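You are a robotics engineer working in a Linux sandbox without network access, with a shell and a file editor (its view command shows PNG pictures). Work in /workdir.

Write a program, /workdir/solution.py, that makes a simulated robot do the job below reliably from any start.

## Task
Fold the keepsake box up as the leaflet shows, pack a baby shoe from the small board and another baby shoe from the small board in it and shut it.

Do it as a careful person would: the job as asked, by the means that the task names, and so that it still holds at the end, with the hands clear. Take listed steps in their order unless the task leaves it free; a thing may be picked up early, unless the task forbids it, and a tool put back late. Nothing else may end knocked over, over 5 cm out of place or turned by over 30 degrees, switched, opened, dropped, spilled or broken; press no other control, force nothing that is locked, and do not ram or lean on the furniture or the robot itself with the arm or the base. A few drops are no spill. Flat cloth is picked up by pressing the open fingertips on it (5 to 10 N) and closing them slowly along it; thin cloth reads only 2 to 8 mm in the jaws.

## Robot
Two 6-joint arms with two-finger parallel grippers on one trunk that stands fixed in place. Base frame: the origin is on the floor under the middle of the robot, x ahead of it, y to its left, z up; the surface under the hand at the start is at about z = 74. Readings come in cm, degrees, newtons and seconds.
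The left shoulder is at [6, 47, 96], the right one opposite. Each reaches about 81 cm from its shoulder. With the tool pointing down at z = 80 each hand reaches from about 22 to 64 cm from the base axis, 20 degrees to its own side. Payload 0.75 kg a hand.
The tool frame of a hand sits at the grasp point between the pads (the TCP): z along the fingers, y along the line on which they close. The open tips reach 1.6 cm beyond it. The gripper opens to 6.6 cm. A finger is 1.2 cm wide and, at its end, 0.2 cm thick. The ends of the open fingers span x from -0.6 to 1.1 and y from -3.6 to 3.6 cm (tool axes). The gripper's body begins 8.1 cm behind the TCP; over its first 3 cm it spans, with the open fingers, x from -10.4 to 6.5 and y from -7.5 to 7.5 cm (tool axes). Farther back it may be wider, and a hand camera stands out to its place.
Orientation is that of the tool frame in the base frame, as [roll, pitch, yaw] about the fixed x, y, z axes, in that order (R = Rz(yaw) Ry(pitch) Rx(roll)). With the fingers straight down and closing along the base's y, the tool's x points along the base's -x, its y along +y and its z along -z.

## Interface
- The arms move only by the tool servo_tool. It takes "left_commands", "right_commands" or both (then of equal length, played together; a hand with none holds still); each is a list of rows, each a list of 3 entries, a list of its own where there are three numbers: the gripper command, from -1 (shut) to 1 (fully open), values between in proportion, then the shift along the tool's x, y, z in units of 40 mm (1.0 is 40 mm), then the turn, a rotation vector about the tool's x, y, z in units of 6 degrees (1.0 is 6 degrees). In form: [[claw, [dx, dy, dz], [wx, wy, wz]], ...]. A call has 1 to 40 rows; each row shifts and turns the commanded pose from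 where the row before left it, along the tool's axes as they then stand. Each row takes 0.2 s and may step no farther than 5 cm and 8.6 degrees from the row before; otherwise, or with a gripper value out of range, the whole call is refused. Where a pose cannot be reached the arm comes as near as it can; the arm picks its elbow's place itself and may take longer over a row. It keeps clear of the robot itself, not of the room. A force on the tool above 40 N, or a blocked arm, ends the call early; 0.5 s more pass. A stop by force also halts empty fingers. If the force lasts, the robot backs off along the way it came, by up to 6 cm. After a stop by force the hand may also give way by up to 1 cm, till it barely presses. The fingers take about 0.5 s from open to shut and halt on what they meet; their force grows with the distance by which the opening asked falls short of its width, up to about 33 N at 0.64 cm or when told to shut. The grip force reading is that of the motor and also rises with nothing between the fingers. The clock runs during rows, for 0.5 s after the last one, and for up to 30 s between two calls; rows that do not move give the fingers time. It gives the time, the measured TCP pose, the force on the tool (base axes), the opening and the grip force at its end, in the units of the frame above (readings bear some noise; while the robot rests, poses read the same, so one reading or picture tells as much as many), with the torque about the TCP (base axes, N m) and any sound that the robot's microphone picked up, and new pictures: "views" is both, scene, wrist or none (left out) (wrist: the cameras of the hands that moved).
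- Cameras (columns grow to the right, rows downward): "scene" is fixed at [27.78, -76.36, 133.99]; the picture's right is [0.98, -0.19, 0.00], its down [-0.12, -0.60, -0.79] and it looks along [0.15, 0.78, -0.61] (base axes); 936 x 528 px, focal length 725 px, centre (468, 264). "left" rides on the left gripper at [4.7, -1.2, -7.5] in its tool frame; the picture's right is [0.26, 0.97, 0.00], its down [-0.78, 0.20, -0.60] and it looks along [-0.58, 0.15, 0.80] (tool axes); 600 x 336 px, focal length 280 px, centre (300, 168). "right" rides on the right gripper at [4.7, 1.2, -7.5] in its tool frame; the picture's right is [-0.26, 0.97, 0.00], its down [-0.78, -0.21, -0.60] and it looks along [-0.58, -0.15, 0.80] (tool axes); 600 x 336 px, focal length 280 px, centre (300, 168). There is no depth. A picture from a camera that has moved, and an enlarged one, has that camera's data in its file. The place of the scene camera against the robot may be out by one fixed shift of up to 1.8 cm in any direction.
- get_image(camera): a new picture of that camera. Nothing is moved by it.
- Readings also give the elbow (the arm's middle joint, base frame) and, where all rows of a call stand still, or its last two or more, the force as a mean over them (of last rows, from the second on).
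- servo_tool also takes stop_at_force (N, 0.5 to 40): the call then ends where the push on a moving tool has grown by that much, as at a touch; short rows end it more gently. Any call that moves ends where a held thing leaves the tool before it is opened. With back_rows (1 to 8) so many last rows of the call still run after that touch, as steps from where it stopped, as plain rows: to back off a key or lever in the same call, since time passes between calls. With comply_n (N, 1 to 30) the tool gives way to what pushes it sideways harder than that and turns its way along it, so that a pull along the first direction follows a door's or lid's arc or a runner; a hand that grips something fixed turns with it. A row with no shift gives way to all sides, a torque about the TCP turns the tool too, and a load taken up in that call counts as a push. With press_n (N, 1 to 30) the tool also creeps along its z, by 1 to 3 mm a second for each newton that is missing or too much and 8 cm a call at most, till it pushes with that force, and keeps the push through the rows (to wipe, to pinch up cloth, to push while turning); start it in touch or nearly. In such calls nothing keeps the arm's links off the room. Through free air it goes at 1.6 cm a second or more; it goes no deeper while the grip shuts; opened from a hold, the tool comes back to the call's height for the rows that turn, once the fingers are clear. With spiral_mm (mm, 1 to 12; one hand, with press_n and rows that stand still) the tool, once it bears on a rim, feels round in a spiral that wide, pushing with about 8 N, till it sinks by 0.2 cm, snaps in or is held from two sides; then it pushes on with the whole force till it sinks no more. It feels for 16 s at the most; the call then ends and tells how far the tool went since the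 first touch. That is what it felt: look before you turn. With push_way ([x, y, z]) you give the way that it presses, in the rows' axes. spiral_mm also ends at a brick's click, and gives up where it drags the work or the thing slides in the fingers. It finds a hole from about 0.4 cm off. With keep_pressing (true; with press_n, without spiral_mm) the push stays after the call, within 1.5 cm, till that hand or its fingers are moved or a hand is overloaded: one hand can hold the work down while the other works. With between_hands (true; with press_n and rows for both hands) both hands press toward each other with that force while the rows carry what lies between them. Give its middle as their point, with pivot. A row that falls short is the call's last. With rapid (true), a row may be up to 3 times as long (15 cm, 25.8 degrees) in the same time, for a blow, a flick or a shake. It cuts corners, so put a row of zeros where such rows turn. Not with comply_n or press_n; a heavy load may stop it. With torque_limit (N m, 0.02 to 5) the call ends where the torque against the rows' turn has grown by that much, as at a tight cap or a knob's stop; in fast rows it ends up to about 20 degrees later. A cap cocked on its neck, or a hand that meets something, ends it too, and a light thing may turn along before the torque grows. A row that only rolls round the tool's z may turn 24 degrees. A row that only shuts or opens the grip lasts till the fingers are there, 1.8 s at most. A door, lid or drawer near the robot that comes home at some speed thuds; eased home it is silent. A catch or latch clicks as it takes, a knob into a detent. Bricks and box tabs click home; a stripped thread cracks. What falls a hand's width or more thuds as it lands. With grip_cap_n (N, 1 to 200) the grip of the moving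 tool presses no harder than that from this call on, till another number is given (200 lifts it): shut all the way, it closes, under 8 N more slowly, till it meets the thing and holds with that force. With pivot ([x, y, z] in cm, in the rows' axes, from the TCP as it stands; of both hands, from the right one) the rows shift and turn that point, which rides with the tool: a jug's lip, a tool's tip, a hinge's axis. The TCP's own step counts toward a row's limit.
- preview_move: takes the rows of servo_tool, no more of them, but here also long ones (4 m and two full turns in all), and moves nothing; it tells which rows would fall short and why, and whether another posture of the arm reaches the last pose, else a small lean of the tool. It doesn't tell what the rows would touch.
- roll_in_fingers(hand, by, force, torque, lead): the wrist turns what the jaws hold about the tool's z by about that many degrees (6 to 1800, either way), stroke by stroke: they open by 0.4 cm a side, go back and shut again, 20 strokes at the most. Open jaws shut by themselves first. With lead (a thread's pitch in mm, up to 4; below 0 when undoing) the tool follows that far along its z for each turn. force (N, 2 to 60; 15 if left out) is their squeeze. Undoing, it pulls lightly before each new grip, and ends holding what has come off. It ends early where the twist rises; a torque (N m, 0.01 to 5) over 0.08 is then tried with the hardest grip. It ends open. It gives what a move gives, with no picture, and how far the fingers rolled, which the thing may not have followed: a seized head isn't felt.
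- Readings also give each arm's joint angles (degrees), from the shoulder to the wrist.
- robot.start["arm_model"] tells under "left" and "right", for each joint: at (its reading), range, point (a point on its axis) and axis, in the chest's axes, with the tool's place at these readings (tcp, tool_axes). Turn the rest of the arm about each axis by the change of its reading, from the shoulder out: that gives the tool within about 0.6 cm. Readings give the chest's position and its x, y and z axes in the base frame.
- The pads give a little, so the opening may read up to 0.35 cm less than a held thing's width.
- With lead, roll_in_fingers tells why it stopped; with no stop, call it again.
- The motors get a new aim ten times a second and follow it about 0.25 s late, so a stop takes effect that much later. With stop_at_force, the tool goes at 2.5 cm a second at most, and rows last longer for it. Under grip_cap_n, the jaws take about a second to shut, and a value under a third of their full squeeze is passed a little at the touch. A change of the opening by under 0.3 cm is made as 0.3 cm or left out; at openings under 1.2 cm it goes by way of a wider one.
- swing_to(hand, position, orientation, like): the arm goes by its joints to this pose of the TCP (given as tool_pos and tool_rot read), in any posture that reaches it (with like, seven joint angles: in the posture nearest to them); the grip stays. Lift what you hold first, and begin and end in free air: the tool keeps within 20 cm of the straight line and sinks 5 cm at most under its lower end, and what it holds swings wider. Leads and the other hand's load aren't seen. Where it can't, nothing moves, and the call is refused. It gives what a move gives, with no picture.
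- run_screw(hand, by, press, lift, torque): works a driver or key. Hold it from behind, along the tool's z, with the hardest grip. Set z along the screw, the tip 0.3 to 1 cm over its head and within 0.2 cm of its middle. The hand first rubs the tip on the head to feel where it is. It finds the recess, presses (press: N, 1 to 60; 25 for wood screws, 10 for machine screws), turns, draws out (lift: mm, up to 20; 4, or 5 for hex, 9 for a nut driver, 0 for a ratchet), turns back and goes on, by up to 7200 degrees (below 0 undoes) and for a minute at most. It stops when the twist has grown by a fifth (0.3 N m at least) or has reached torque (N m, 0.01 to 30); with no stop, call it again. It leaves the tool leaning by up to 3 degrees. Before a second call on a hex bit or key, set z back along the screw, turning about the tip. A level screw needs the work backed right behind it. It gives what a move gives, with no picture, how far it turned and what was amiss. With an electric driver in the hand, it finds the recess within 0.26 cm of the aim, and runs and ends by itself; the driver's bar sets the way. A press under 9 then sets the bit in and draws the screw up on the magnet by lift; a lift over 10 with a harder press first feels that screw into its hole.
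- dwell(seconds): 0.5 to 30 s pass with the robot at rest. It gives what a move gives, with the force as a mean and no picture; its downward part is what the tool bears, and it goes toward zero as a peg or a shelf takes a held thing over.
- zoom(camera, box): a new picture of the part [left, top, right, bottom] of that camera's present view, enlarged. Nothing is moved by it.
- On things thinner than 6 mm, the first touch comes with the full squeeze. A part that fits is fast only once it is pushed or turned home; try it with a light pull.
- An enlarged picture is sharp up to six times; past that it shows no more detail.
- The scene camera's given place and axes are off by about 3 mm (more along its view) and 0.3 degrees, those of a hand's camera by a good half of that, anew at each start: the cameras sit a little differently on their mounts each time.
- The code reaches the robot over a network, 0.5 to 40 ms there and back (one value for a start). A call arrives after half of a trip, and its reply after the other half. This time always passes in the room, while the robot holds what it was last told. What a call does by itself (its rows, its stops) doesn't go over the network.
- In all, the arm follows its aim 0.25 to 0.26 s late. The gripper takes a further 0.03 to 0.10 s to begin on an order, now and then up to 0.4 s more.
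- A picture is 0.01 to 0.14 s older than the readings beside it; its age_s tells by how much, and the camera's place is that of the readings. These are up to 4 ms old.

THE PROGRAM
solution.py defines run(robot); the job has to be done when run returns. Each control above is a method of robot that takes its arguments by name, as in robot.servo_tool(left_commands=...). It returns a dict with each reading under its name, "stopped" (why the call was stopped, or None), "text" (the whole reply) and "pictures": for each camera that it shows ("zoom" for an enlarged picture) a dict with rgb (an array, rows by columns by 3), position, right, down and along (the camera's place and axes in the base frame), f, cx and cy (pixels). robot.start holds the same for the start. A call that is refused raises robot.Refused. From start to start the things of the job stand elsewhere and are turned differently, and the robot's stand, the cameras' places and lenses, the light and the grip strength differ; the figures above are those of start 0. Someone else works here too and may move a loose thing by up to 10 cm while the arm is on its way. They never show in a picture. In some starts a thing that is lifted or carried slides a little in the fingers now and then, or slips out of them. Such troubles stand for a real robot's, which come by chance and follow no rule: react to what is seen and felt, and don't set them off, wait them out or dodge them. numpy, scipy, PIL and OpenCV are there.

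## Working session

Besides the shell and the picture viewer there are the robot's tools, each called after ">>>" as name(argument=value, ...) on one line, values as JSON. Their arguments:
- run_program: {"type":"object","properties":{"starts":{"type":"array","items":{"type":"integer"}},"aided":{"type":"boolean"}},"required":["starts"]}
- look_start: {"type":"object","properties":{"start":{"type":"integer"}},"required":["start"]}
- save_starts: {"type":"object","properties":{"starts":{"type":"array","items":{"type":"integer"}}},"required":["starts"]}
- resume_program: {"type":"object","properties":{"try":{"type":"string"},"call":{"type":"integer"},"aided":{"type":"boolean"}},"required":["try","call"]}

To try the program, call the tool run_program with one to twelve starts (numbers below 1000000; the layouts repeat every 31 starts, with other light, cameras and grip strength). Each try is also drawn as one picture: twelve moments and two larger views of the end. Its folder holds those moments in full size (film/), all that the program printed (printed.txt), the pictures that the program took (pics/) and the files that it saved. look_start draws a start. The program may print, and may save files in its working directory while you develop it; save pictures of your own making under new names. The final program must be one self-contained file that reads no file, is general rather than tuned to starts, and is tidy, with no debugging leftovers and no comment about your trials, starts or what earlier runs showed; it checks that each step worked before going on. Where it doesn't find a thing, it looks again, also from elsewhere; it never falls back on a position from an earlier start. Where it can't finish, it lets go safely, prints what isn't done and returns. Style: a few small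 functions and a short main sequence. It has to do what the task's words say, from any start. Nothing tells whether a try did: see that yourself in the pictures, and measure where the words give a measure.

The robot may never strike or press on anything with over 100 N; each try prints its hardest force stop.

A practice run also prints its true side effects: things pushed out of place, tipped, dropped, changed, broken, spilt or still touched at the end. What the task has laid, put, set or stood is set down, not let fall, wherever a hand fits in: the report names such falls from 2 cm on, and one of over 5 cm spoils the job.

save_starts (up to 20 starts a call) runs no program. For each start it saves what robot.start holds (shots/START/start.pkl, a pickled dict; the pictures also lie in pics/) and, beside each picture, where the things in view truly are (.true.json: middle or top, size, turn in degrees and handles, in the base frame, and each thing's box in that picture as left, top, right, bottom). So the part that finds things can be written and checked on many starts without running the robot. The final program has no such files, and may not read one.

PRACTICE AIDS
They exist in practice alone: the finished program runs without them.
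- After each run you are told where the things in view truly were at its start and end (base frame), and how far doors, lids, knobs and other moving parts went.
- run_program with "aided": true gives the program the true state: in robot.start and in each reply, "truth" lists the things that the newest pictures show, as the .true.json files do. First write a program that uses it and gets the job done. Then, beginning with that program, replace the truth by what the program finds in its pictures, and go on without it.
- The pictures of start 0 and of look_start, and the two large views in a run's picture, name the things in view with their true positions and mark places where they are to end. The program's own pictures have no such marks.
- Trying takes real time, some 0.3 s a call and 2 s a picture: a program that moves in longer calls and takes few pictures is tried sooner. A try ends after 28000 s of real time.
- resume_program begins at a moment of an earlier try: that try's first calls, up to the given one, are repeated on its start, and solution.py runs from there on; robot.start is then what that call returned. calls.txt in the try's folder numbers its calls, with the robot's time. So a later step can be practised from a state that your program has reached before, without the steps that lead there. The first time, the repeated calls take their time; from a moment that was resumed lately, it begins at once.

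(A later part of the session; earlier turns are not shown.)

>>> run_program(starts=[61,33,34,57,40,60,59,48], aided=true)

```text
start 61: the program ran to its end; ended at 83 s after 61 calls; force stops 0; side effects: none; picture: runs/079_start61/film.png
truly, at the start (base frame, cm): keepsake box middle [34.2, -1.2, 74.1], turned 143.0 degrees; baby shoe middle [32.8, 28.3, 76.2], turned -93.0 degrees; keepsake box inside top [34.1, -1.4, 74.3], turned 143.0 degrees; baby shoe middle [46.8, 28.1, 76.2], turned -88.0 degrees; small board middle [39.8, 28.3, 74.2], turned -91.0 degrees; keepsake box back wall middle [27.6, -10.0, 74.1], turned to -0.0 degrees (shut 90.0, open 0.0); keepsake box right back ear middle [19.0, -3.3, 74.1], turned to 0.0 degrees (shut 90.0, open 0.0); keepsake box right side middle [25.4, 5.3, 74.1], turned to -0.0 degrees (shut 90.0, open 0.0); keepsake box left back ear middle [36.4, -16.4, 74.1], turned to 0.0 degrees (shut 90.0, open 0.0); keepsake box lid middle [21.4, -18.3, 74.1], turned to -0.0 degrees (shut 90.0, open 0.0); keepsake box left side middle [42.9, -7.8, 74.1], turned to -0.0 degrees (shut 90.0, open 0.0); keepsake box inner wall middle [44.4, 12.4, 74.1], turned to -0.0 degrees (shut 90.0, open 0.0); keepsake box right front ear middle [31.9, 13.9, 74.1], turned to -0.0 degrees (shut 90.0, open 0.0); keepsake box right lid wing middle [13.3, -12.7, 74.1], turned to 0.0 degrees (shut 90.0, open 0.0); keepsake box wall top middle [42.6, 10.0, 74.1], turned to -0.0 degrees (shut 90.0, open 0.0); keepsake box front wall middle [40.7, 7.5, 74.1], turned to -0.0 degrees (shut 90.0, open 0.0)
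truly, at the end (base frame, cm): keepsake box middle [35.2, -9.0, 74.2], turned -179.0 degrees; baby shoe middle [32.8, 28.3, 76.2], turned -93.0 degrees; keepsake box inside top [35.2, -9.2, 74.3], turned -179.0 degrees; baby shoe middle [46.8, 28.1, 76.2], turned -88.0 degrees; keepsake box lid flap middle [35.8, -40.3, 74.2], turned to 0.6 degrees (shut 90.0, open 0.0); keepsake box inner wall middle [34.9, 8.0, 74.2], turned to 0.0 degrees (shut 90.0, open 0.0); keepsake box lid middle [35.6, -30.3, 74.1], turned to 0.0 degrees (shut 90.0, open 0.0); keepsake box right lid wing middle [25.8, -30.9, 74.2], turned to 0.2 degrees (shut 90.0, open 0.0); keepsake box wall top middle [34.9, 5.0, 74.2], turned to 0.8 degrees (shut 90.0, open 0.0); keepsake box front wall middle [35.0, 1.9, 74.1], turned to 0.0 degrees (shut 90.0, open 0.0); keepsake box right front ear middle [24.1, 1.5, 74.2], turned to 0.1 degrees (shut 90.0, open 0.0); small board middle [39.8, 28.3, 74.2], turned -91.0 degrees; keepsake box left lid wing middle [45.4, -30.5, 74.2], turned to 0.2 degrees (shut 90.0, open 0.0); keepsake box left front ear middle [45.9, 1.9, 74.2], turned to 0.2 degrees (shut 90.0, open 0.0); keepsake box back wall middle [35.4, -19.9, 74.2], turned to -0.1 degrees (shut 90.0, open 0.0); keepsake box right back ear middle [24.5, -20.0, 74.2], turned to 0.1 degrees (shut 90.0, open 0.0)
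truly, parts that move: keepsake box back wall turns from 90 (shut) to 0 (open) degrees: -0 at the start, -0.2 to -0 on the way, -0.1 at the end; keepsake box right back ear turns from 90 (shut) to 0 (open) degrees: 0 at the start, 0 to 0.1 on the way, 0.1 at the end; keepsake box right side turns from 90 (shut) to 0 (open) degrees: -0 at the start, -0 to 0.1 on the way, 0.1 at the end; keepsake box left back ear turns from 90 (shut) to 0 (open) degrees: 0 at the start, 0 to 0 on the way, 0 at the end; keepsake box lid turns from 90 (shut) to 0 (open) degrees: -0 at the start, -0 to 0.1 on the way, 0 at the end; keepsake box left side turns from 90 (shut) to 0 (open) degrees: -0 at the start, -0 to 0.2 on the way, 0.2 at the end; keepsake box inner wall turns from 90 (shut) to 0 (open) degrees: -0 at the start, -0 to -0 on the way, 0 at the end; keepsake box right front ear turns from 90 (shut) to 0 (open) degrees: -0 at the start, -0 to 0.1 on the way, 0.1 at the end

start 33: the program ran to its end; ended at 112 s after 81 calls; force stops 0; side effects: none; picture: runs/079_start33/film.png
truly, at the start (base frame, cm): keepsake box middle [45.6, -9.7, 74.1], turned -147.0 degrees; baby shoe middle [41.2, 37.3, 76.2], turned 158.0 degrees; keepsake box inside top [45.7, -9.9, 74.3], turned -147.0 degrees; baby shoe middle [36.5, 24.1, 76.2], turned 163.0 degrees; small board middle [38.9, 30.7, 74.2], turned 160.0 degrees; keepsake box right front ear middle [30.6, -6.7, 74.1], turned to -0.0 degrees (shut 90.0, open 0.0); keepsake box right side middle [36.5, -15.7, 74.1], turned to -0.0 degrees (shut 90.0, open 0.0); keepsake box front wall middle [39.7, -0.6, 74.1], turned to -0.0 degrees (shut 90.0, open 0.0); keepsake box wall top middle [38.0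, 2.0, 74.1], turned to -0.0 degrees (shut 90.0, open 0.0); keepsake box inner wall middle [36.3, 4.6, 74.1], turned to 0.0 degrees (shut 90.0, open 0.0); keepsake box left front ear middle [48.9, 5.2, 74.1], turned to -0.0 degrees (shut 90.0, open 0.0); keepsake box right back ear middle [42.4, -24.7, 74.1], turned to 0.0 degrees (shut 90.0, open 0.0); keepsake box leaflet middle [76.3, 13.4, 87.3], turned -91.0 degrees; keepsake box back wall middle [51.6, -18.9, 74.1], turned to -0.0 degrees (shut 90.0, open 0.0); keepsake box left side middle [54.8, -3.8, 74.1], turned to -0.0 degrees (shut 90.0, open 0.0)
truly, at the end (base frame, cm): keepsake box middle [35.7, -8.5, 74.2], turned -175.0 degrees; baby shoe middle [41.2, 37.3, 76.2], turned 158.0 degrees; keepsake box inside top [35.7, -8.6, 74.3], turned -175.0 degrees; baby shoe middle [36.5, 24.1, 76.2], turned 163.0 degrees; keepsake box lid flap middle [38.5, -39.6, 74.2], turned to 0.4 degrees (shut 90.0, open 0.0); keepsake box right lid wing middle [27.9, -30.9, 74.2], turned to 0.1 degrees (shut 90.0, open 0.0); keepsake box inner wall middle [34.1, 8.5, 74.2], turned to -0.0 degrees (shut 90.0, open 0.0); keepsake box lid middle [37.6, -29.7, 74.1], turned to 0.0 degrees (shut 90.0, open 0.0); keepsake box wall top middle [34.4, 5.5, 74.2], turned to 0.4 degrees (shut 90.0, open 0.0); keepsake box front wall middle [34.7, 2.4, 74.1], turned to -0.0 degrees (shut 90.0, open 0.0); keepsake box right front ear middle [23.8, 1.2, 74.2], turned to 0.0 degrees (shut 90.0, open 0.0); small board middle [38.9, 30.7, 74.2], turned 160.0 degrees; keepsake box left lid wing middle [47.4, -29.2, 74.2], turned to 0.2 degrees (shut 90.0, open 0.0); keepsake box left front ear middle [45.6, 3.2, 74.2], turned to 0.0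 degrees (shut 90.0, open 0.0); keepsake box right back ear middle [25.8, -20.2, 74.2], turned to 0.0 degrees (shut 90.0, open 0.0); keepsake box back wall middle [36.7, -19.4, 74.2], turned to -0.0 degrees (shut 90.0, open 0.0)
truly, parts that move: keepsake box right front ear turns from 90 (shut) to 0 (open) degrees: -0 at the start, -0 to -0 on the way, 0 at the end; keepsake box right side turns from 90 (shut) to 0 (open) degrees: -0 at the start, -0 to 0.1 on the way, 0.1 at the end; keepsake box front wall turns from 90 (shut) to 0 (open) degrees: -0 at the start, -0.1 to -0 on the way, -0 at the end; keepsake box wall top turns from 90 (shut) to 0 (open) degrees: -0 at the start, -0 to 0.4 on the way, 0.4 at the end; keepsake box inner wall turns from 90 (shut) to 0 (open) degrees: 0 at the start, 0 to 0 on the way, -0 at the end; keepsake box left front ear turns from 90 (shut) to 0 (open) degrees: -0 at the start, -0 to -0 on the way, 0 at the end; keepsake box right back ear turns from 90 (shut) to 0 (open) degrees: 0 at the start, 0 to 0 on the way, 0 at the end; keepsake box back wall turns from 90 (shut) to 0 (open) degrees: -0 at the start, -0 to -0 on the way, -0 at the end

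start 34: the program ran to its end; ended at 51 s after 41 calls; force stops 0; side effects: none; picture: runs/079_start34/film.png
truly, at the start (base frame, cm): keepsake box middle [32.7, 6.4, 74.1], turned -179.0 degrees; baby shoe middle [50.8, 30.1, 76.2], turned 80.0 degrees; keepsake box inside top [32.7, 6.2, 74.3], turned -179.0 degrees; baby shoe middle [36.9, 32.0, 76.2], turned 85.0 degrees; small board middle [43.8, 31.0, 74.2], turned 82.0 degrees; keepsake box back wall middle [32.9, -4.5, 74.1], turned to -0.0 degrees (shut 90.0, open 0.0); keepsake box right back ear middle [22.0, -4.5, 74.1], turned to 0.0 degrees (shut 90.0, open 0.0); keepsake box inner wall middle [32.4, 23.5, 74.1], turned to -0.0 degrees (shut 90.0, open 0.0); keepsake box right side middle [21.8, 6.2, 74.1], turned to -0.0 degrees (shut 90.0, open 0.0); keepsake box wall top middle [32.5, 20.4, 74.1], turned to -0.0 degrees (shut 90.0, open 0.0); keepsake box lid middle [33.1, -14.9, 74.1], turned to 0.0 degrees (shut 90.0, open 0.0); keepsake box right lid wing middle [23.3, -15.4, 74.1], turned to 0.0 degrees (shut 90.0, open 0.0); keepsake box left back ear middle [43.8, -4.2, 74.1], turned to 0.0 degrees (shut 90.0, open 0.0); keepsake box front wall middle [32.6, 17.3, 74.1], turned to -0.0 degrees (shut 90.0, open 0.0); keepsake box left front ear middle [43.5, 17.4, 74.1], turned to -0.0 degrees (shut 90.0, open 0.0); keepsake box left side middle [43.7, 6.6, 74.1], turned to -0.0 degrees (shut 90.0, open 0.0)
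truly, at the end (base frame, cm): keepsake box middle [34.5, -8.7, 74.2], turned 180.0 degrees; baby shoe middle [50.8, 30.1, 76.2], turned 80.0 degrees; keepsake box inside top [34.5, -8.9, 74.3], turned 180.0 degrees; baby shoe middle [36.9, 32.0, 76.2], turned 85.0 degrees; keepsake box lid flap middle [34.5, -39.9, 74.2], turned to 0.3 degrees (shut 90.0, open 0.0); keepsake box inner wall middle [34.6, 8.4, 74.2], turned to -0.0 degrees (shut 90.0, open 0.0); keepsake box wall top middle [34.6, 5.3, 74.2], turned to 1.3 degrees (shut 90.0, open 0.0); keepsake box lid middle [34.5, -30.0, 74.1], turned to 0.0 degrees (shut 90.0, open 0.0); keepsake box right lid wing middle [24.7, -30.3, 74.2], turned to 0.2 degrees (shut 90.0, open 0.0); keepsake box front wall middle [34.6, 2.2, 74.1], turned to 0.0 degrees (shut 90.0, open 0.0); keepsake box right front ear middle [23.7, 2.1, 74.2], turned to 0.2 degrees (shut 90.0, open 0.0); keepsake box left lid wing middle [44.3, -30.4, 74.2], turned to 0.2 degrees (shut 90.0, open 0.0); keepsake box left front ear middle [45.5, 2.1, 74.2], turned to 0.2 degrees (shut 90.0, open 0.0); keepsake box back wall middle [34.5, -19.6, 74.2], turned to -0.0 degrees (shut 90.0, open 0.0); small board middle [43.8, 31.0, 74.2], turned 82.0 degrees; keepsake box right back ear middle [23.6, -19.4, 74.2], turned to -0.0 degrees (shut 90.0, open 0.0)
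truly, parts that move: keepsake box back wall turns from 90 (shut) to 0 (open) degrees: -0 at the start, -0.2 to -0 on the way, -0 at the end; keepsake box right back ear turns from 90 (shut) to 0 (open) degrees: 0 at the start, 0 to 0 on the way, -0 at the end; keepsake box inner wall turns from 90 (shut) to 0 (open) degrees: -0 at the start, -0 to -0 on the way, -0 at the end; keepsake box right side turns from 90 (shut) to 0 (open) degrees: -0 at the start, -0 to -0 on the way, 0 at the end; keepsake box wall top turns from 90 (shut) to 0 (open) degrees: -0 at the start, -0 to 1.3 on the way, 1.3 at the end; keepsake box lid turns from 90 (shut) to 0 (open) degrees: 0 at the start, 0 to 0.1 on the way, 0 at the end; keepsake box right lid wing turns from 90 (shut) to 0 (open) degrees: 0 at the start, 0 to 0.2 on the way, 0.2 at the end; keepsake box left back ear turns from 90 (shut) to 0 (open) degrees: 0 at the start, 0 to 0.1 on the way, 0.1 at the end

start 57: the program ran to its end; ended at 75 s after 57 calls; force stops 0; side effects: none; picture: runs/079_start57/film.png
truly, at the start (base frame, cm): keepsake box middle [39.1, 2.7, 74.1], turned 156.0 degrees; baby shoe middle [48.8, 29.4, 76.2], turned -80.0 degrees; keepsake box inside top [39.1, 2.5, 74.3], turned 156.0 degrees; baby shoe middle [34.9, 27.8, 76.2], turned -85.0 degrees; small board middle [41.8, 28.7, 74.2], turned -83.0 degrees; keepsake box inner wall middle [46.0, 18.3, 74.1], turned to -0.0 degrees (shut 90.0, open 0.0); keepsake box right back ear middle [24.8, -2.8, 74.1], turned to 0.0 degrees (shut 90.0, open 0.0); keepsake box back wall middle [34.8, -7.3, 74.1], turned to -0.0 degrees (shut 90.0, open 0.0); keepsake box wall top middle [44.8, 15.5, 74.1], turned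 to -0.0 degrees (shut 90.0, open 0.0); keepsake box right lid wing middle [21.5, -13.2, 74.1], turned to 0.0 degrees (shut 90.0, open 0.0); keepsake box right side middle [29.1, 7.0, 74.1], turned to -0.0 degrees (shut 90.0, open 0.0); keepsake box lid middle [30.6, -16.9, 74.1], turned to 0.0 degrees (shut 90.0, open 0.0); keepsake box right front ear middle [33.5, 16.9, 74.1], turned to -0.0 degrees (shut 90.0, open 0.0); keepsake box front wall middle [43.5, 12.7, 74.1], turned to -0.0 degrees (shut 90.0, open 0.0); keepsake box left back ear middle [44.8, -11.6, 74.1], turned to 0.0 degrees (shut 90.0, open 0.0); keepsake box left lid wing middle [39.5, -21.1, 74.1], turned to 0.0 degrees (shut 90.0, open 0.0)
truly, at the end (base frame, cm): keepsake box middle [34.9, -9.2, 74.2], turned -180.0 degrees; baby shoe middle [48.8, 29.4, 76.2], turned -80.0 degrees; keepsake box inside top [34.9, -9.4, 74.3], turned -180.0 degrees; baby shoe middle [34.9, 27.8, 76.2], turned -85.0 degrees; keepsake box lid flap middle [35.0, -40.5, 74.2], turned to 0.3 degrees (shut 90.0, open 0.0); keepsake box inner wall middle [34.9, 7.8, 74.2], turned to -0.0 degrees (shut 90.0, open 0.0); keepsake box lid middle [35.0, -30.5, 74.1], turned to 0.0 degrees (shut 90.0, open 0.0); keepsake box right lid wing middle [25.1, -30.9, 74.2], turned to 0.3 degrees (shut 90.0, open 0.0); keepsake box wall top middle [34.9, 4.8, 74.2], turned to 0.6 degrees (shut 90.0, open 0.0); keepsake box front wall middle [34.9, 1.7, 74.2], turned to 0.0 degrees (shut 90.0, open 0.0); keepsake box right front ear middle [24.0, 1.5, 74.2], turned to 0.1 degrees (shut 90.0, open 0.0); keepsake box left lid wing middle [44.8, -30.8, 74.2], turned to 0.2 degrees (shut 90.0, open 0.0); small board middle [41.8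, 28.7, 74.2], turned -83.0 degrees; keepsake box back wall middle [34.9, -20.1, 74.2], turned to -0.0 degrees (shut 90.0, open 0.0); keepsake box left front ear middle [45.8, 1.6, 74.2], turned to 0.1 degrees (shut 90.0, open 0.0); keepsake box right back ear middle [24.0, -20.0, 74.2], turned to -0.0 degrees (shut 90.0, open 0.0)
truly, parts that move: keepsake box inner wall turns from 90 (shut) to 0 (open) degrees: -0 at the start, -0 to -0 on the way, -0 at the end; keepsake box right back ear turns from 90 (shut) to 0 (open) degrees: 0 at the start, 0 to 0 on the way, -0 at the end; keepsake box back wall turns from 90 (shut) to 0 (open) degrees: -0 at the start, -0.1 to -0 on the way, -0 at the end; keepsake box wall top turns from 90 (shut) to 0 (open) degrees: -0 at the start, -0 to 0.7 on the way, 0.6 at the end; keepsake box right lid wing turns from 90 (shut) to 0 (open) degrees: 0 at the start, 0 to 0.3 on the way, 0.3 at the end; keepsake box right side turns from 90 (shut) to 0 (open) degrees: -0 at the start, -0 to 0.1 on the way, 0.1 at the end; keepsake box lid turns from 90 (shut) to 0 (open) degrees: 0 at the start, 0 to 0.1 on the way, 0 at the end; keepsake box right front ear turns from 90 (shut) to 0 (open) degrees: -0 at the start, -0 to 0.1 on the way, 0.1 at the end

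start 40: the program ran to its end; ended at 72 s after 54 calls; force stops 0; side effects: none; picture: runs/079_start40/film.png
truly, at the start (base frame, cm): keepsake box middle [48.5, -1.2, 74.1], turned -177.0 degrees; baby shoe middle [60.1, 29.0, 76.2], turned -77.0 degrees; keepsake box inside top [48.5, -1.3, 74.3], turned -177.0 degrees; baby shoe middle [46.3, 26.6, 76.2], turned -82.0 degrees; keepsake box right side middle [37.6, -1.8, 74.1], turned to -0.0 degrees (shut 90.0, open 0.0); keepsake box right back ear middle [38.2, -12.5, 74.1], turned to 0.0 degrees (shut 90.0, open 0.0); keepsake box back wall middle [49.1, -12.1, 74.1], turned to -0.0 degrees (shut 90.0, open 0.0); keepsake box right front ear middle [37.0, 8.9, 74.1], turned to -0.0 degrees (shut 90.0, open 0.0); keepsake box right lid wing middle [39.9, -23.4, 74.1], turned to 0.0 degrees (shut 90.0, open 0.0); keepsake box front wall middle [47.8, 9.7, 74.1], turned to -0.0 degrees (shut 90.0, open 0.0); keepsake box lid middle [49.7, -22.5, 74.1], turned to 0.0 degrees (shut 90.0, open 0.0); keepsake box inner wall middle [47.5, 15.9, 74.1], turned to -0.0 degrees (shut 90.0, open 0.0); keepsake box wall top middle [47.7, 12.8, 74.1], turned to -0.0 degrees (shut 90.0, open 0.0); keepsake box left side middle [59.4, -0.5, 74.1], turned to -0.0 degrees (shut 90.0, open 0.0); small board middle [53.2, 27.8, 74.2], turned -80.0 degrees; keepsake box left back ear middle [60.0, -11.3, 74.1], turned to 0.0 degrees (shut 90.0, open 0.0)
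truly, at the end (base frame, cm): keepsake box middle [35.5, -8.5, 74.2], turned -179.0 degrees; baby shoe middle [60.1, 29.0, 76.2], turned -77.0 degrees; keepsake box inside top [35.5, -8.7, 74.3], turned -179.0 degrees; baby shoe middle [46.3, 26.6, 76.2], turned -82.0 degrees; keepsake box lid flap middle [36.3, -39.7, 74.2], turned to 0.2 degrees (shut 90.0, open 0.0); keepsake box inner wall middle [35.1, 8.6, 74.2], turned to 0.0 degrees (shut 90.0, open 0.0); keepsake box wall top middle [35.2, 5.5, 74.2], turned to 0.5 degrees (shut 90.0, open 0.0); keepsake box right lid wing middle [26.2, -30.4, 74.2], turned to 0.1 degrees (shut 90.0, open 0.0); keepsake box lid middle [36.0, -29.8, 74.1], turned to 0.0 degrees (shut 90.0, open 0.0); keepsake box front wall middle [35.3, 2.4, 74.1], turned to 0.0 degrees (shut 90.0, open 0.0); keepsake box right front ear middle [24.4, 2.0, 74.2], turned to 0.0 degrees (shut 90.0, open 0.0); keepsake box left lid wing middle [45.9, -29.9, 74.2], turned to 0.2 degrees (shut 90.0, open 0.0); keepsake box left front ear middle [46.2, 2.5, 74.2], turned to 0.1 degrees (shut 90.0, open 0.0); keepsake box back wall middle [35.8, -19.4, 74.2], turned to -0.0 degrees (shut 90.0, open 0.0); keepsake box right back ear middle [24.9, -19.5, 74.2], turned to 0.0 degrees (shut 90.0, open 0.0); keepsake box right side middle [24.6, -8.8, 74.2], turned to 0.0 degrees (shut 90.0, open 0.0)
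truly, parts that move: keepsake box right side turns from 90 (shut) to 0 (open) degrees: -0 at the start, -0 to -0 on the way, 0 at the end; keepsake box right back ear turns from 90 (shut) to 0 (open) degrees: 0 at the start, 0 to 0 on the way, 0 at the end; keepsake box back wall turns from 90 (shut) to 0 (open) degrees: -0 at the start, -0.1 to -0 on the way, -0 at the end; keepsake box right front ear turns from 90 (shut) to 0 (open) degrees: -0 at the start, -0 to -0 on the way, 0 at the end; keepsake box right lid wing turns from 90 (shut) to 0 (open) degrees: 0 at the start, 0 to 0.2 on the way, 0.1 at the end; keepsake box front wall turns from 90 (shut) to 0 (open) degrees: -0 at the start, -0.1 to -0 on the way, 0 at the end; keepsake box lid turns from 90 (shut) to 0 (open) degrees: 0 at the start, 0 to 0.1 on the way, 0 at the end; keepsake box inner wall turns from 90 (shut) to 0 (open) degrees: -0 at the start, -0 to -0 on the way, 0 at the end

start 60: the program ran to its end; ended at 92 s after 69 calls; force stops 0; side effects: none; picture: runs/079_start60/film.png
truly, at the start (base frame, cm): keepsake box middle [44.2, -2.0, 74.1], turned 158.0 degrees; baby shoe middle [41.2, 30.7, 76.2], turned -82.0 degrees; keepsake box inside top [44.1, -2.2, 74.3], turned 158.0 degrees; baby shoe middle [55.0, 33.2, 76.2], turned -77.0 degrees; keepsake box right back ear middle [30.1, -8.0, 74.1], turned to 0.0 degrees (shut 90.0, open 0.0); keepsake box back wall middle [40.1, -12.2, 74.1], turned to -0.0 degrees (shut 90.0, open 0.0); keepsake box right side middle [34.1, 2.0, 74.1], turned to -0.0 degrees (shut 90.0, open 0.0); keepsake box right lid wing middle [27.0, -18.5, 74.1], turned to 0.0 degrees (shut 90.0, open 0.0); keepsake box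 lid middle [36.3, -21.8, 74.1], turned to 0.0 degrees (shut 90.0, open 0.0); small board middle [48.1, 32.0, 74.2], turned -80.0 degrees; keepsake box left back ear middle [50.3, -16.1, 74.1], turned to 0.0 degrees (shut 90.0, open 0.0); keepsake box right front ear middle [38.1, 12.0, 74.1], turned to -0.0 degrees (shut 90.0, open 0.0); keepsake box left side middle [54.3, -6.1, 74.1], turned to -0.0 degrees (shut 90.0, open 0.0); keepsake box front wall middle [48.3, 8.1, 74.1], turned to -0.0 degrees (shut 90.0, open 0.0); keepsake box left lid wing middle [45.3, -25.8, 74.1], turned to 0.0 degrees (shut 90.0, open 0.0); keepsake box wall top middle [49.4, 11.0, 74.1], turned to -0.0 degrees (shut 90.0, open 0.0)
truly, at the end (base frame, cm): keepsake box middle [36.0, -8.8, 74.2], turned 177.0 degrees; baby shoe middle [41.2, 30.7, 76.2], turned -82.0 degrees; keepsake box inside top [36.0, -8.9, 74.3], turned 177.0 degrees; keepsake box lid flap middle [34.3, -40.0, 74.2], turned to 0.2 degrees (shut 90.0, open 0.0); keepsake box inner wall middle [37.0, 8.3, 74.2], turned to 0.0 degrees (shut 90.0, open 0.0); keepsake box lid middle [34.8, -30.1, 74.1], turned to 0.0 degrees (shut 90.0, open 0.0); keepsake box right lid wing middle [25.0, -29.8, 74.2], turned to 0.1 degrees (shut 90.0, open 0.0); keepsake box wall top middle [36.8, 5.2, 74.2], turned to 0.5 degrees (shut 90.0, open 0.0); keepsake box right front ear middle [25.8, 2.6, 74.2], turned to 0.1 degrees (shut 90.0, open 0.0); keepsake box front wall middle [36.7, 2.1, 74.1], turned to -0.0 degrees (shut 90.0, open 0.0); keepsake box left lid wing middle [44.6, -31.0, 74.2], turned to 0.1 degrees (shut 90.0, open 0.0); keepsake box back wall middle [35.4, -19.7, 74.1], turned to -0.0 degrees (shut 90.0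, open 0.0); keepsake box right back ear middle [24.5, -18.9, 74.2], turned to 0.0 degrees (shut 90.0, open 0.0); keepsake box left front ear middle [47.5, 1.4, 74.2], turned to 0.1 degrees (shut 90.0, open 0.0); keepsake box right side middle [25.1, -8.2, 74.2], turned to 0.0 degrees (shut 90.0, open 0.0); small board middle [48.1, 32.0, 74.2], turned -80.0 degrees
truly, parts that move: keepsake box right back ear turns from 90 (shut) to 0 (open) degrees: 0 at the start, 0 to 0 on the way, 0 at the end; keepsake box back wall turns from 90 (shut) to 0 (open) degrees: -0 at the start, -0.1 to -0 on the way, -0 at the end; keepsake box right side turns from 90 (shut) to 0 (open) degrees: -0 at the start, -0 to 0.1 on the way, 0 at the end; keepsake box right lid wing turns from 90 (shut) to 0 (open) degrees: 0 at the start, 0 to 0.1 on the way, 0.1 at the end; keepsake box lid turns from 90 (shut) to 0 (open) degrees: 0 at the start, 0 to 0.1 on the way, 0 at the end; keepsake box left back ear turns from 90 (shut) to 0 (open) degrees: 0 at the start, 0 to 0 on the way, 0 at the end; keepsake box right front ear turns from 90 (shut) to 0 (open) degrees: -0 at the start, -0 to 0.1 on the way, 0.1 at the end; keepsake box left side turns from 90 (shut) to 0 (open) degrees: -0 at the start, -0 to 0.1 on the way, 0.1 at the end

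start 59: the program ran to its end; ended at 49 s after 38 calls; force stops 0; side effects: none; picture: runs/079_start59/film.png
truly, at the start (base frame, cm): keepsake box middle [36.3, -10.8, 74.1], turned -168.0 degrees; baby shoe middle [51.0, 27.8, 76.2], turned 100.0 degrees; keepsake box inside top [36.3, -10.9, 74.3], turned -168.0 degrees; baby shoe middle [37.3, 24.7, 76.2], turned 105.0 degrees; keepsake box front wall middle [33.9, -0.1, 74.1], turned to -0.0 degrees (shut 90.0, open 0.0); small board middle [44.2, 26.2, 74.2], turned 102.0 degrees; keepsake box right side middle [25.6, -13.1, 74.1], turned to -0.0 degrees (shut 90.0, open 0.0); keepsake box wall top middle [33.3, 2.9, 74.1], turned to -0.0 degrees (shut 90.0, open 0.0); keepsake box right front ear middle [23.3, -2.6, 74.1], turned to -0.0 degrees (shut 90.0, open 0.0); keepsake box left side middle [46.9, -8.5, 74.1], turned to -0.0 degrees (shut 90.0, open 0.0); keepsake box back wall middle [38.6, -21.5, 74.1], turned to -0.0 degrees (shut 90.0, open 0.0); keepsake box inner wall middle [32.7, 5.9, 74.1], turned to -0.0 degrees (shut 90.0, open 0.0); keepsake box left front ear middle [44.6, 2.0, 74.1], turned to -0.0 degrees (shut 90.0, open 0.0); keepsake box right back ear middle [27.9, -23.6, 74.1], turned to 0.0 degrees (shut 90.0, open 0.0); keepsake box left back ear middle [49.2, -19.0, 74.1], turned to 0.0 degrees (shut 90.0, open 0.0); keepsake box lid middle [40.8, -31.6, 74.1], turned to 0.0 degrees (shut 90.0, open 0.0)
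truly, at the end (base frame, cm): keepsake box middle [35.2, -9.1, 74.2], turned -175.0 degrees; baby shoe middle [51.0, 27.8, 76.2], turned 100.0 degrees; keepsake box inside top [35.3, -9.2, 74.3], turned -175.0 degrees; baby shoe middle [37.3, 24.7, 76.2], turned 105.0 degrees; keepsake box lid flap middle [38.0, -40.2, 74.2], turned to 0.1 degrees (shut 90.0, open 0.0); keepsake box inner wall middle [33.8, 7.9, 74.2], turned to 0.0 degrees (shut 90.0, open 0.0); keepsake box right lid wing middle [27.3, -31.5, 74.2], turned to 0.1 degrees (shut 90.0, open 0.0); keepsake box wall top middle [34.0, 4.9, 74.2], turned to 0.3 degrees (shut 90.0, open 0.0); keepsake box lid middle [37.1, -30.3, 74.1], turned to 0.0 degrees (shut 90.0, open 0.0); keepsake box front wall middle [34.3, 1.8, 74.1], turned to 0.0 degrees (shut 90.0, open 0.0); keepsake box right front ear middle [23.4, 0.7, 74.2], turned to 0.0 degrees (shut 90.0, open 0.0); small board middle [44.2, 26.2, 74.2], turned 102.0 degrees; keepsake box left lid wing middle [46.9, -29.8, 74.2], turned to 0.1 degrees (shut 90.0, open 0.0); keepsake box left front ear middle [45.2, 2.6, 74.2], turned to 0.0 degrees (shut 90.0, open 0.0); keepsake box right back ear middle [25.3, -20.7, 74.2], turned to 0.0 degrees (shut 90.0, open 0.0); keepsake box back wall middle [36.2, -20.0, 74.2], turned to -0.0 degrees (shut 90.0, open 0.0)
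truly, parts that move: keepsake box front wall turns from 90 (shut) to 0 (open) degrees: -0 at the start, -0 to -0 on the way, 0 at the end; keepsake box right side turns from 90 (shut) to 0 (open) degrees: -0 at the start, -0 to -0 on the way, 0 at the end; keepsake box wall top turns from 90 (shut) to 0 (open) degrees: -0 at the start, -0 to 0.3 on the way, 0.3 at the end; keepsake box right front ear turns from 90 (shut) to 0 (open) degrees: -0 at the start, -0 to -0 on the way, 0 at the end; keepsake box left side turns from 90 (shut) to 0 (open) degrees: -0 at the start, -0 to -0 on the way, 0 at the end; keepsake box back wall turns from 90 (shut) to 0 (open) degrees: -0 at the start, -0 to -0 on the way, -0 at the end; keepsake box inner wall turns from 90 (shut) to 0 (open) degrees: -0 at the start, -0 to -0 on the way, 0 at the end; keepsake box left front ear turns from 90 (shut) to 0 (open) degrees: -0 at the start, -0 to -0 on the way, 0 at the end

start 48: the program ran to its end; ended at 106 s after 78 calls; force stops 0; side effects: none; picture: runs/079_start48/film.png
truly, at the start (base frame, cm): keepsake box middle [42.4, -3.6, 74.1], turned -158.0 degrees; baby shoe middle [50.1, 26.9, 76.2], turned -77.0 degrees; keepsake box inside top [42.4, -3.7, 74.3], turned -158.0 degrees; baby shoe middle [36.3, 24.5, 76.2], turned -82.0 degrees; keepsake box right side middle [32.2, -7.6, 74.1], turned to -0.0 degrees (shut 90.0, open 0.0); keepsake box right back ear middle [36.2, -17.6, 74.1], turned to 0.0 degrees (shut 90.0, open 0.0); keepsake box inner wall middle [36.0, 12.3, 74.1], turned to -0.0 degrees (shut 90.0, open 0.0); small board middle [43.2, 25.8, 74.2], turned -80.0 degrees; keepsake box back wall middle [46.4, -13.7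, 74.1], turned to -0.0 degrees (shut 90.0, open 0.0); keepsake box wall top middle [37.2, 9.4, 74.1], turned to -0.0 degrees (shut 90.0, open 0.0); keepsake box right front ear middle [28.3, 2.4, 74.1], turned to -0.0 degrees (shut 90.0, open 0.0); keepsake box front wall middle [38.3, 6.6, 74.1], turned to -0.0 degrees (shut 90.0, open 0.0); keepsake box left front ear middle [48.5, 10.5, 74.1], turned to -0.0 degrees (shut 90.0, open 0.0); keepsake box right lid wing middle [41.2, -27.3, 74.1], turned to 0.0 degrees (shut 90.0, open 0.0); keepsake box lid middle [50.3, -23.4, 74.1], turned to 0.0 degrees (shut 90.0, open 0.0); keepsake box left side middle [52.5, 0.5, 74.1], turned to -0.0 degrees (shut 90.0, open 0.0)
truly, at the end (base frame, cm): keepsake box middle [35.3, -9.0, 74.2], turned -174.0 degrees; baby shoe middle [50.1, 26.9, 76.2], turned -77.0 degrees; keepsake box inside top [35.3, -9.1, 74.3], turned -174.0 degrees; baby shoe middle [36.3, 24.5, 76.2], turned -82.0 degrees; keepsake box lid flap middle [38.4, -40.1, 74.2], turned to 0.1 degrees (shut 90.0, open 0.0); keepsake box inner wall middle [33.6, 8.0, 74.2], turned to -0.0 degrees (shut 90.0, open 0.0); keepsake box right lid wing middle [27.7, -31.5, 74.2], turned to 0.2 degrees (shut 90.0, open 0.0); keepsake box wall top middle [33.9, 5.0, 74.2], turned to 0.8 degrees (shut 90.0, open 0.0); keepsake box lid middle [37.4, -30.2, 74.1], turned to 0.0 degrees (shut 90.0, open 0.0); keepsake box front wall middle [34.2, 1.9, 74.1], turned to -0.0 degrees (shut 90.0, open 0.0); keepsake box right front ear middle [23.4, 0.7, 74.2], turned to 0.1 degrees (shut 90.0, open 0.0); small board middle [43.2, 25.8, 74.2], turned -80.0 degrees; keepsake box left lid wing middle [47.2, -29.5, 74.2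], turned to 0.3 degrees (shut 90.0, open 0.0); keepsake box right back ear middle [25.5, -20.8, 74.2], turned to -0.0 degrees (shut 90.0, open 0.0); keepsake box left front ear middle [45.1, 2.8, 74.2], turned to 0.1 degrees (shut 90.0, open 0.0); keepsake box back wall middle [36.4, -19.8, 74.2], turned to -0.0 degrees (shut 90.0, open 0.0)
truly, parts that move: keepsake box right side turns from 90 (shut) to 0 (open) degrees: -0 at the start, -0 to 0.1 on the way, 0.1 at the end; keepsake box right back ear turns from 90 (shut) to 0 (open) degrees: 0 at the start, 0 to 0 on the way, -0 at the end; keepsake box inner wall turns from 90 (shut) to 0 (open) degrees: -0 at the start, -0 to -0 on the way, -0 at the end; keepsake box back wall turns from 90 (shut) to 0 (open) degrees: -0 at the start, -0.1 to -0 on the way, -0 at the end; keepsake box wall top turns from 90 (shut) to 0 (open) degrees: -0 at the start, -0 to 0.8 on the way, 0.8 at the end; keepsake box right front ear turns from 90 (shut) to 0 (open) degrees: -0 at the start, -0 to 0.1 on the way, 0.1 at the end; keepsake box front wall turns from 90 (shut) to 0 (open) degrees: -0 at the start, -0.1 to -0 on the way, -0 at the end; keepsake box left front ear turns from 90 (shut) to 0 (open) degrees: -0 at the start, -0 to 0.2 on the way, 0.1 at the end
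```

```bash
cd /workdir; for s in 33 48 60; do grep -E " drag |stand_back" runs/079_start$s/log.txt | cut -c1-200 | sed 's/  */ /g'; echo; done;  grep -E " drag |stand_back" runs/078_start2/log.txt | head -16| cut -c1-200 | sed 's/  */ /g'
```

```text
#24 look stand_back [181, 219] [ 45.8 -10.3 32.6] moved [ 0.1 -0.1 0.1] err [ 0.2 -0.6 -0.4]
#32 drag [-0.1 -0.1 -0. ] [-0. -0. 0.] [ 3.8 -3.8 4.8] [4.4 0.7 4.6] [0. 0. 0.] [0. 0. 0.] [44.1, -9.5, 29.0]
#33 drag [-0.1 -0. 0. ] [-0.2 -0.1 0. ] [ 3. -3.8 5.3] [4.7 0.5 3.7] [-0.5 -0.3 0. ] [-0.1 -0. 0. ] [42.5, -9.2, 25.0]
#34 drag [ 0. -0.1 0. ] [-0.1 0. 0. ] [ 3.6 -4.1 5.2] [4.6 1. 3.1] [-0.9 -0.4 0. ] [-0.7 -0.3 0. ] [40.8, -8.9, 21.0]
#35 drag [-0. -0.1 0. ] [0. 0. 0.] [ 3.4 -2.6 4.7] [3.1 0.8 1.5] [-0.9 -0.7 0. ] [-1.2 -0.3 0. ] [39.2, -8.6, 18.0]
#36 drag [-0.2 -0.1 0. ] [-0.1 0.1 0. ] [ 4.1 -0.8 5.7] [ 2.4 -0.3 2. ] [-0.9 -1. 0. ] [-1.1 -0.1 0. ] [38.0, -8.4, 15.0]
#40 look stand_back [153, 190] [38.1 -8.8 15. ] moved [ 3.1 0.2 15. ] err [ 0.2 -0.4 -0. ]
#48 drag [ 0.1 -0.1 -0. ] [-0.2 0.2 -0. ] [ 0.5 -1. 8.1] [2.8 1.3 2.3] [0. 0. 0.] [0. 0. 0.] [37.5, -8.4, 14.0]
#49 drag [ 0. -0.2 -0. ] [-0.3 0.2 -0. ] [-2.5 3.1 12.3] [4.4 0.1 2.2] [ 0.2 -0.2 0. ] [-0.9 0.7 0. ] [37.1, -8.5, 12.0]
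#53 look stand_back [155, 179] [37.3 -9. 11.4] moved [ 2.3 -0. 11.4] err [ 0.1 -0.5 -0.6]
#61 drag [-0. 0.2 0. ] [-0.5 0.2 -0. ] [-4.4 3.8 15.2] [4. 0.9 2.1] [0. 0. 0.] [0. 0. 0.] [36.9, -8.7, 11.0]
#62 drag [-0.1 0.1 0. ] [-0.5 0.2 -0. ] [-4.2 2.6 13.9] [5.6 1. 3.4] [-0.2 0.6 0. ] [-1.6 0.6 0. ] [36.7, -8.7, 9.0]
#63 drag [-0.1 0.2 0. ] [-0.2 0.2 0. ] [-2.6 1.1 16.3] [ 5.3 -3.4 10.6] [-0.4 1.1 0. ] [-3.2 1.3 0. ] [36.7, -8.8, 9.0]
#67 look stand_back [184, 175] [36.8 -9.3 8.4] moved [ 1.8 -0.3 8.4] err [ 0.1 -0.5 -0.6]
#75 drag [ 0.1 -0. 0. ] [-0.5 0.1 -0. ] [ 2. -3.2 4.5] [4.3 0.7 4.7] [0. 0. 0.] [0. 0. 0.] [36.3, -8.7, 7.0]
#76 drag [ 0.2 -0.1 -0. ] [-0.4 0.1 -0. ] [ 1.9 -3.3 5.8] [ 5.4 -1. 5.8] [ 0.5 -0. 0. ] [-1.7 0.5 0. ] [35.8, -8.5, 6.0]
#77 drag [ 0.2 -0.1 -0. ] [-0.2 0. -0. ] [-0.3 -0.8 2.9] [ 5.8 -0.6 8.5] [ 1.2 -0.4 0. ] [-3.2 0.8 0. ] [35.7, -8.5, 5.0]
#81 look stand_back [143, 172] [35.8 -9. 4.7] moved [0.8 0. 4.7] err [ 0.1 -0.5 -0.3]

#24 look stand_back [208, 215] [42.9 -4. 21.3] moved [ 0. -0.1 0.1] err [ 0.5 -0.4 -0.7]
#32 drag [-1. -0.7 -0. ] [-0.4 -0. 0. ] [ 2.1 2.4 17.2] [5.1 2.8 3. ] [0. 0. 0.] [0. 0. 0.] [42.0, -3.9, 20.0]
#33 drag [-1.3 -0.9 0. ] [-0.3 0.1 0. ] [ 3. 7.9 17.1] [4.5 1.2 4. ] [-3.4 -2.5 0. ] [-1.5 -0. 0. ] [40.9, -4.9, 18.0]
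#34 drag [-0.4 -0.2 -0. ] [-0.3 0.3 0. ] [ 4.7 8.9 16.6] [ 4.6 -2.9 5. ] [-7.8 -5.6 0. ] [-2.4 0.5 0. ] [38.8, -6.7, 16.0]
#35 drag [ 0.3 0.2 -0. ] [-0.2 0.1 0. ] [ 4.5 10.3 17. ] [ 4. -1.4 4.4] [-9.3 -6.2 0. ] [-3.6 1.6 0. ] [36.8, -8.3, 13.0]
#39 look stand_back [214, 219] [37.1 -8.9 13.3] moved [ 2.1 0.1 13.3] err [ 0.5 -0.4 -0.7]
#47 drag [0.1 0.2 0. ] [-0.4 0.2 0. ] [-4.5 3.8 16. ] [4.6 0.7 2.6] [0. 0. 0.] [0. 0. 0.] [36.4, -8.7, 12.0]
#48 drag [ 0.1 0.3 -0. ] [-0.4 0.1 0. ] [-4.8 3.9 14.3] [ 4.7 -0.8 4. ] [0.4 0.5 0. ] [-1.3 0.6 0. ] [36.2, -9.1, 10.0]
#49 drag [ 0.1 0.3 -0. ] [-0.2 0.1 0. ] [-2. -0.2 14.3] [ 4.2 -0.7 5. ] [0.8 1.5 0. ] [-2.6 0.9 0. ] [36.2, -9.1, 10.0]
#53 look stand_back [209, 217] [36.7 -9.5 9. ] moved [ 1.7 -0.5 9. ] err [ 0.5 -0.4 -1. ]
#61 drag [ 0. 0.3 -0. ] [-0.4 0.2 -0. ] [-1.6 1.2 14.4] [4.9 2. 2. ] [0. 0. 0.] [0. 0. 0.] [36.0, -9.2, 9.0]
#62 drag [ 0.1 0.3 -0. ] [-0.1 0.1 -0. ] [ 0.2 -5.1 6.7] [3.9 0. 2.6] [0.1 1. 0. ] [-1.3 0.9 0. ] [35.7, -9.1, 7.0]
#66 look stand_back [211, 215] [36.2 -9.5 6.8] moved [ 1.2 -0.5 6.8] err [ 0.5 -0.4 -0.2]
#74 drag [ 0.2 0.2 -0. ] [-0.2 0.2 -0. ] [ 1.9 -4.6 4.1] [3.9 1.2 1.4] [0. 0. 0.] [0. 0. 0.] [35.3, -9.0, 6.0]
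#78 look stand_back [214, 218] [35.7 -9.4 5.1] moved [ 0.7 -0.4 5.1] err [ 0.4 -0.4 -0.9]

#24 look stand_back [206, 211] [ 44.3 -2.2 -22.4] moved [-0.1 -0. -0.1] err [ 0.1 -0.2 -0.4]
#32 drag [-0.8 -1.1 -0. ] [ 0.2 -0.7 -0. ] [ 4.4 -0.3 7.1] [0.8 3.8 5.7] [0. 0. 0.] [0. 0. 0.] [42.7, -2.8, -19.0]
#33 drag [0.7 0.1 0. ] [-0. -0.1 -0. ] [0.5 2.4 3. ] [0.8 2.4 6.3] [-2.9 -3.7 0. ] [ 0.8 -2.5 0. ] [40.7, -4.6, -14.0]
#34 drag [0.5 0.1 0. ] [-0. -0.2 0. ] [-0.4 2.2 0.5] [1.7 4.2 6.2] [-0.6 -3.5 0. ] [ 0.7 -2.8 0. ] [39.5, -5.9, -11.0]
#35 drag [-0.4 -0.3 0. ] [-0. -0.2 -0. ] [-0.5 2.6 3.4] [1.5 4.4 4.7] [ 1.1 -3.4 0. ] [ 0.6 -3.7 0. ] [38.8, -7.2, -10.0]
#36 drag [-0.1 -0.1 0. ] [ 0. -0.1 -0. ] [0.5 3.8 3.8] [1.4 3.7 6.3] [-0.2 -4.3 0. ] [ 0.6 -4.4 0. ] [38.7, -7.3, -10.0]
#40 look stand_back [186, 214] [ 38.8 -7.6 -10.4] moved [ 3.8 1.4 -10.4] err [ 0.2 -0.2 -0.4]
#48 drag [-1.1 -0.7 -0. ] [ 0.4 -0.4 -0. ] [ 4.1 -1.6 4.5] [1.5 3.6 5.2] [0. 0. 0.] [0. 0. 0.] [37.6, -7.7, -8.0]
#49 drag [-0.1 -0.1 0. ] [ 0.2 -0.1 -0. ] [3.3 0.7 5.7] [1.8 2.7 5. ] [-3.7 -2.4 0. ] [ 1.3 -1.5 0. ] [36.1, -8.5, -4.0]
#53 look stand_back [200, 206] [36.2 -8.7 -4.1] moved [ 1.2 0.3 -4.1] err [ 0.1 -0.1 -0.1]
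#61 drag [-1.2 -0.7 -0. ] [ 0.2 -0.3 -0. ] [ 5.3 -2.1 5.6] [ 0.2 0.7 17.9] [0. 0. 0.] [0. 0. 0.] [36.1, -8.7, -4.0]
#62 drag [-0.4 -0.4 -0. ] [ 0.2 -0.3 -0. ] [5.3 1.4 7.7] [ 0.4 2.7 13.4] [-4.1 -2.4 0. ] [ 0.5 -1.2 0. ] [36.1, -8.7, -4.0]
#63 drag [ 0.9 0.4 -0. ] [ 0.2 -0.3 -0. ] [3.3 1.2 3.9] [-1.6 4.9 14.6] [-5.7 -3.8 0. ] [ 1.1 -2.4 0. ] [36.0, -8.7, -3.0]
#64 drag [ 1.1 0.5 -0. ] [ 0.2 -0.3 -0. ] [-1.2 1.4 1.5] [-2.6 3.1 14.3] [-2.4 -2.6 0. ] [ 1.7 -3.3 0. ] [36.0, -8.7, -3.0]
#65 drag [-0.2 -0.2 -0. ] [ 0.2 -0.3 -0. ] [-2.3 2.8 1.4] [-2.3 5.3 15.4] [ 1.4 -1. 0. ] [ 2.2 -4.2 0. ] [36.0, -8.7, -3.0]
#69 look stand_back [204, 203] [36.2 -9. -3.7] moved [ 1.2 0. -3.7] err [ 0.2 -0.2 -0.7]

#24 look stand_back [153, 219] [ 45.7 -10.3 32.6] moved [ 0.1 -0.2 0.1] err [ 0.1 -0.6 -0.4]
#32 drag [-0.4 -0. -0. ] [0. 0.2 0. ] [ 4.1 -4.3 5.8] [3.7 1.4 2.2] [44.4, -9.6, 29.0]
#33 drag [-0.3 -0.1 -0. ] [0.1 0.2 0. ] [ 4.3 -3.5 7.3] [4.5 1.1 0. ] [42.8, -9.1, 26.0]
#34 drag [-0.3 -0.1 -0. ] [-0.1 -0. 0. ] [ 4.7 -2.8 5.7] [4.5 0.8 0.8] [41.3, -8.8, 23.0]
#35 drag [-0.1 -0.1 0. ] [-0.1 0.1 0. ] [ 3.6 -3.4 5.1] [3.1 0.7 0.4] [39.8, -8.5, 21.0]
#36 drag [-0.1 -0.1 0. ] [-0. -0. 0.] [ 4.4 -3.1 5.3] [ 2. 0.7 -2.9] [38.9, -8.1, 20.0]
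#40 look stand_back [145, 186] [38.9 -8.6 20.1] moved [ 3.9 0.4 20.1] err [ 0.1 -0.5 -0.9]
#48 drag [-0.1 0.1 -0. ] [-0.2 0.3 -0. ] [-1.5 1.1 11.7] [4.3 0.6 0.6] [38.6, -8.3, 19.0]
#49 drag [-0.1 -0. -0. ] [-0.1 -0. -0. ] [ 4.4 -3.2 7.1] [4.6 1. 2.2] [38.2, -8.3, 17.0]
#50 drag [-0.1 -0.2 0. ] [ 0.6 -0.1 0. ] [-5.3 7.8 16.4] [ 1.2 1. -2. ] [37.9, -8.4, 15.0]
#51 drag [-0.1 -0.2 0. ] [ 0.5 -0.1 0. ] [-3.4 7.8 16.7] [-5.8 -1.1 5.6] [37.9, -8.4, 15.0]
#52 drag [-0.2 -0.1 0. ] [ 0.4 -0.1 0. ] [-4.7 7.6 17.3] [-4.1 0.2 2.6] [37.9, -8.5, 15.0]
#53 drag [-0.2 -0.1 -0. ] [-0.4 0.3 0. ] [-3. 6.9 16.4] [-1.8 -0.9 0.6] [38.0, -8.6, 16.0]
#54 drag [-0.2 -0.1 -0. ] [-0.3 0.1 0. ] [-0.3 1.9 11.5] [ 0.4 1.6 -2.9] [38.0, -8.6, 16.0]
#58 look stand_back [196, 185] [38.1 -9.1 15.3] moved [ 3.1 -0.1 15.3] err [ 0.1 -0.5 -0.7]
#66 drag [-0.1 0.1 0. ] [-0.9 0.1 -0. ] [-3.5 2.3 15.5] [7.1 0.5 6.6] [37.6, -8.8, 14.0]
```

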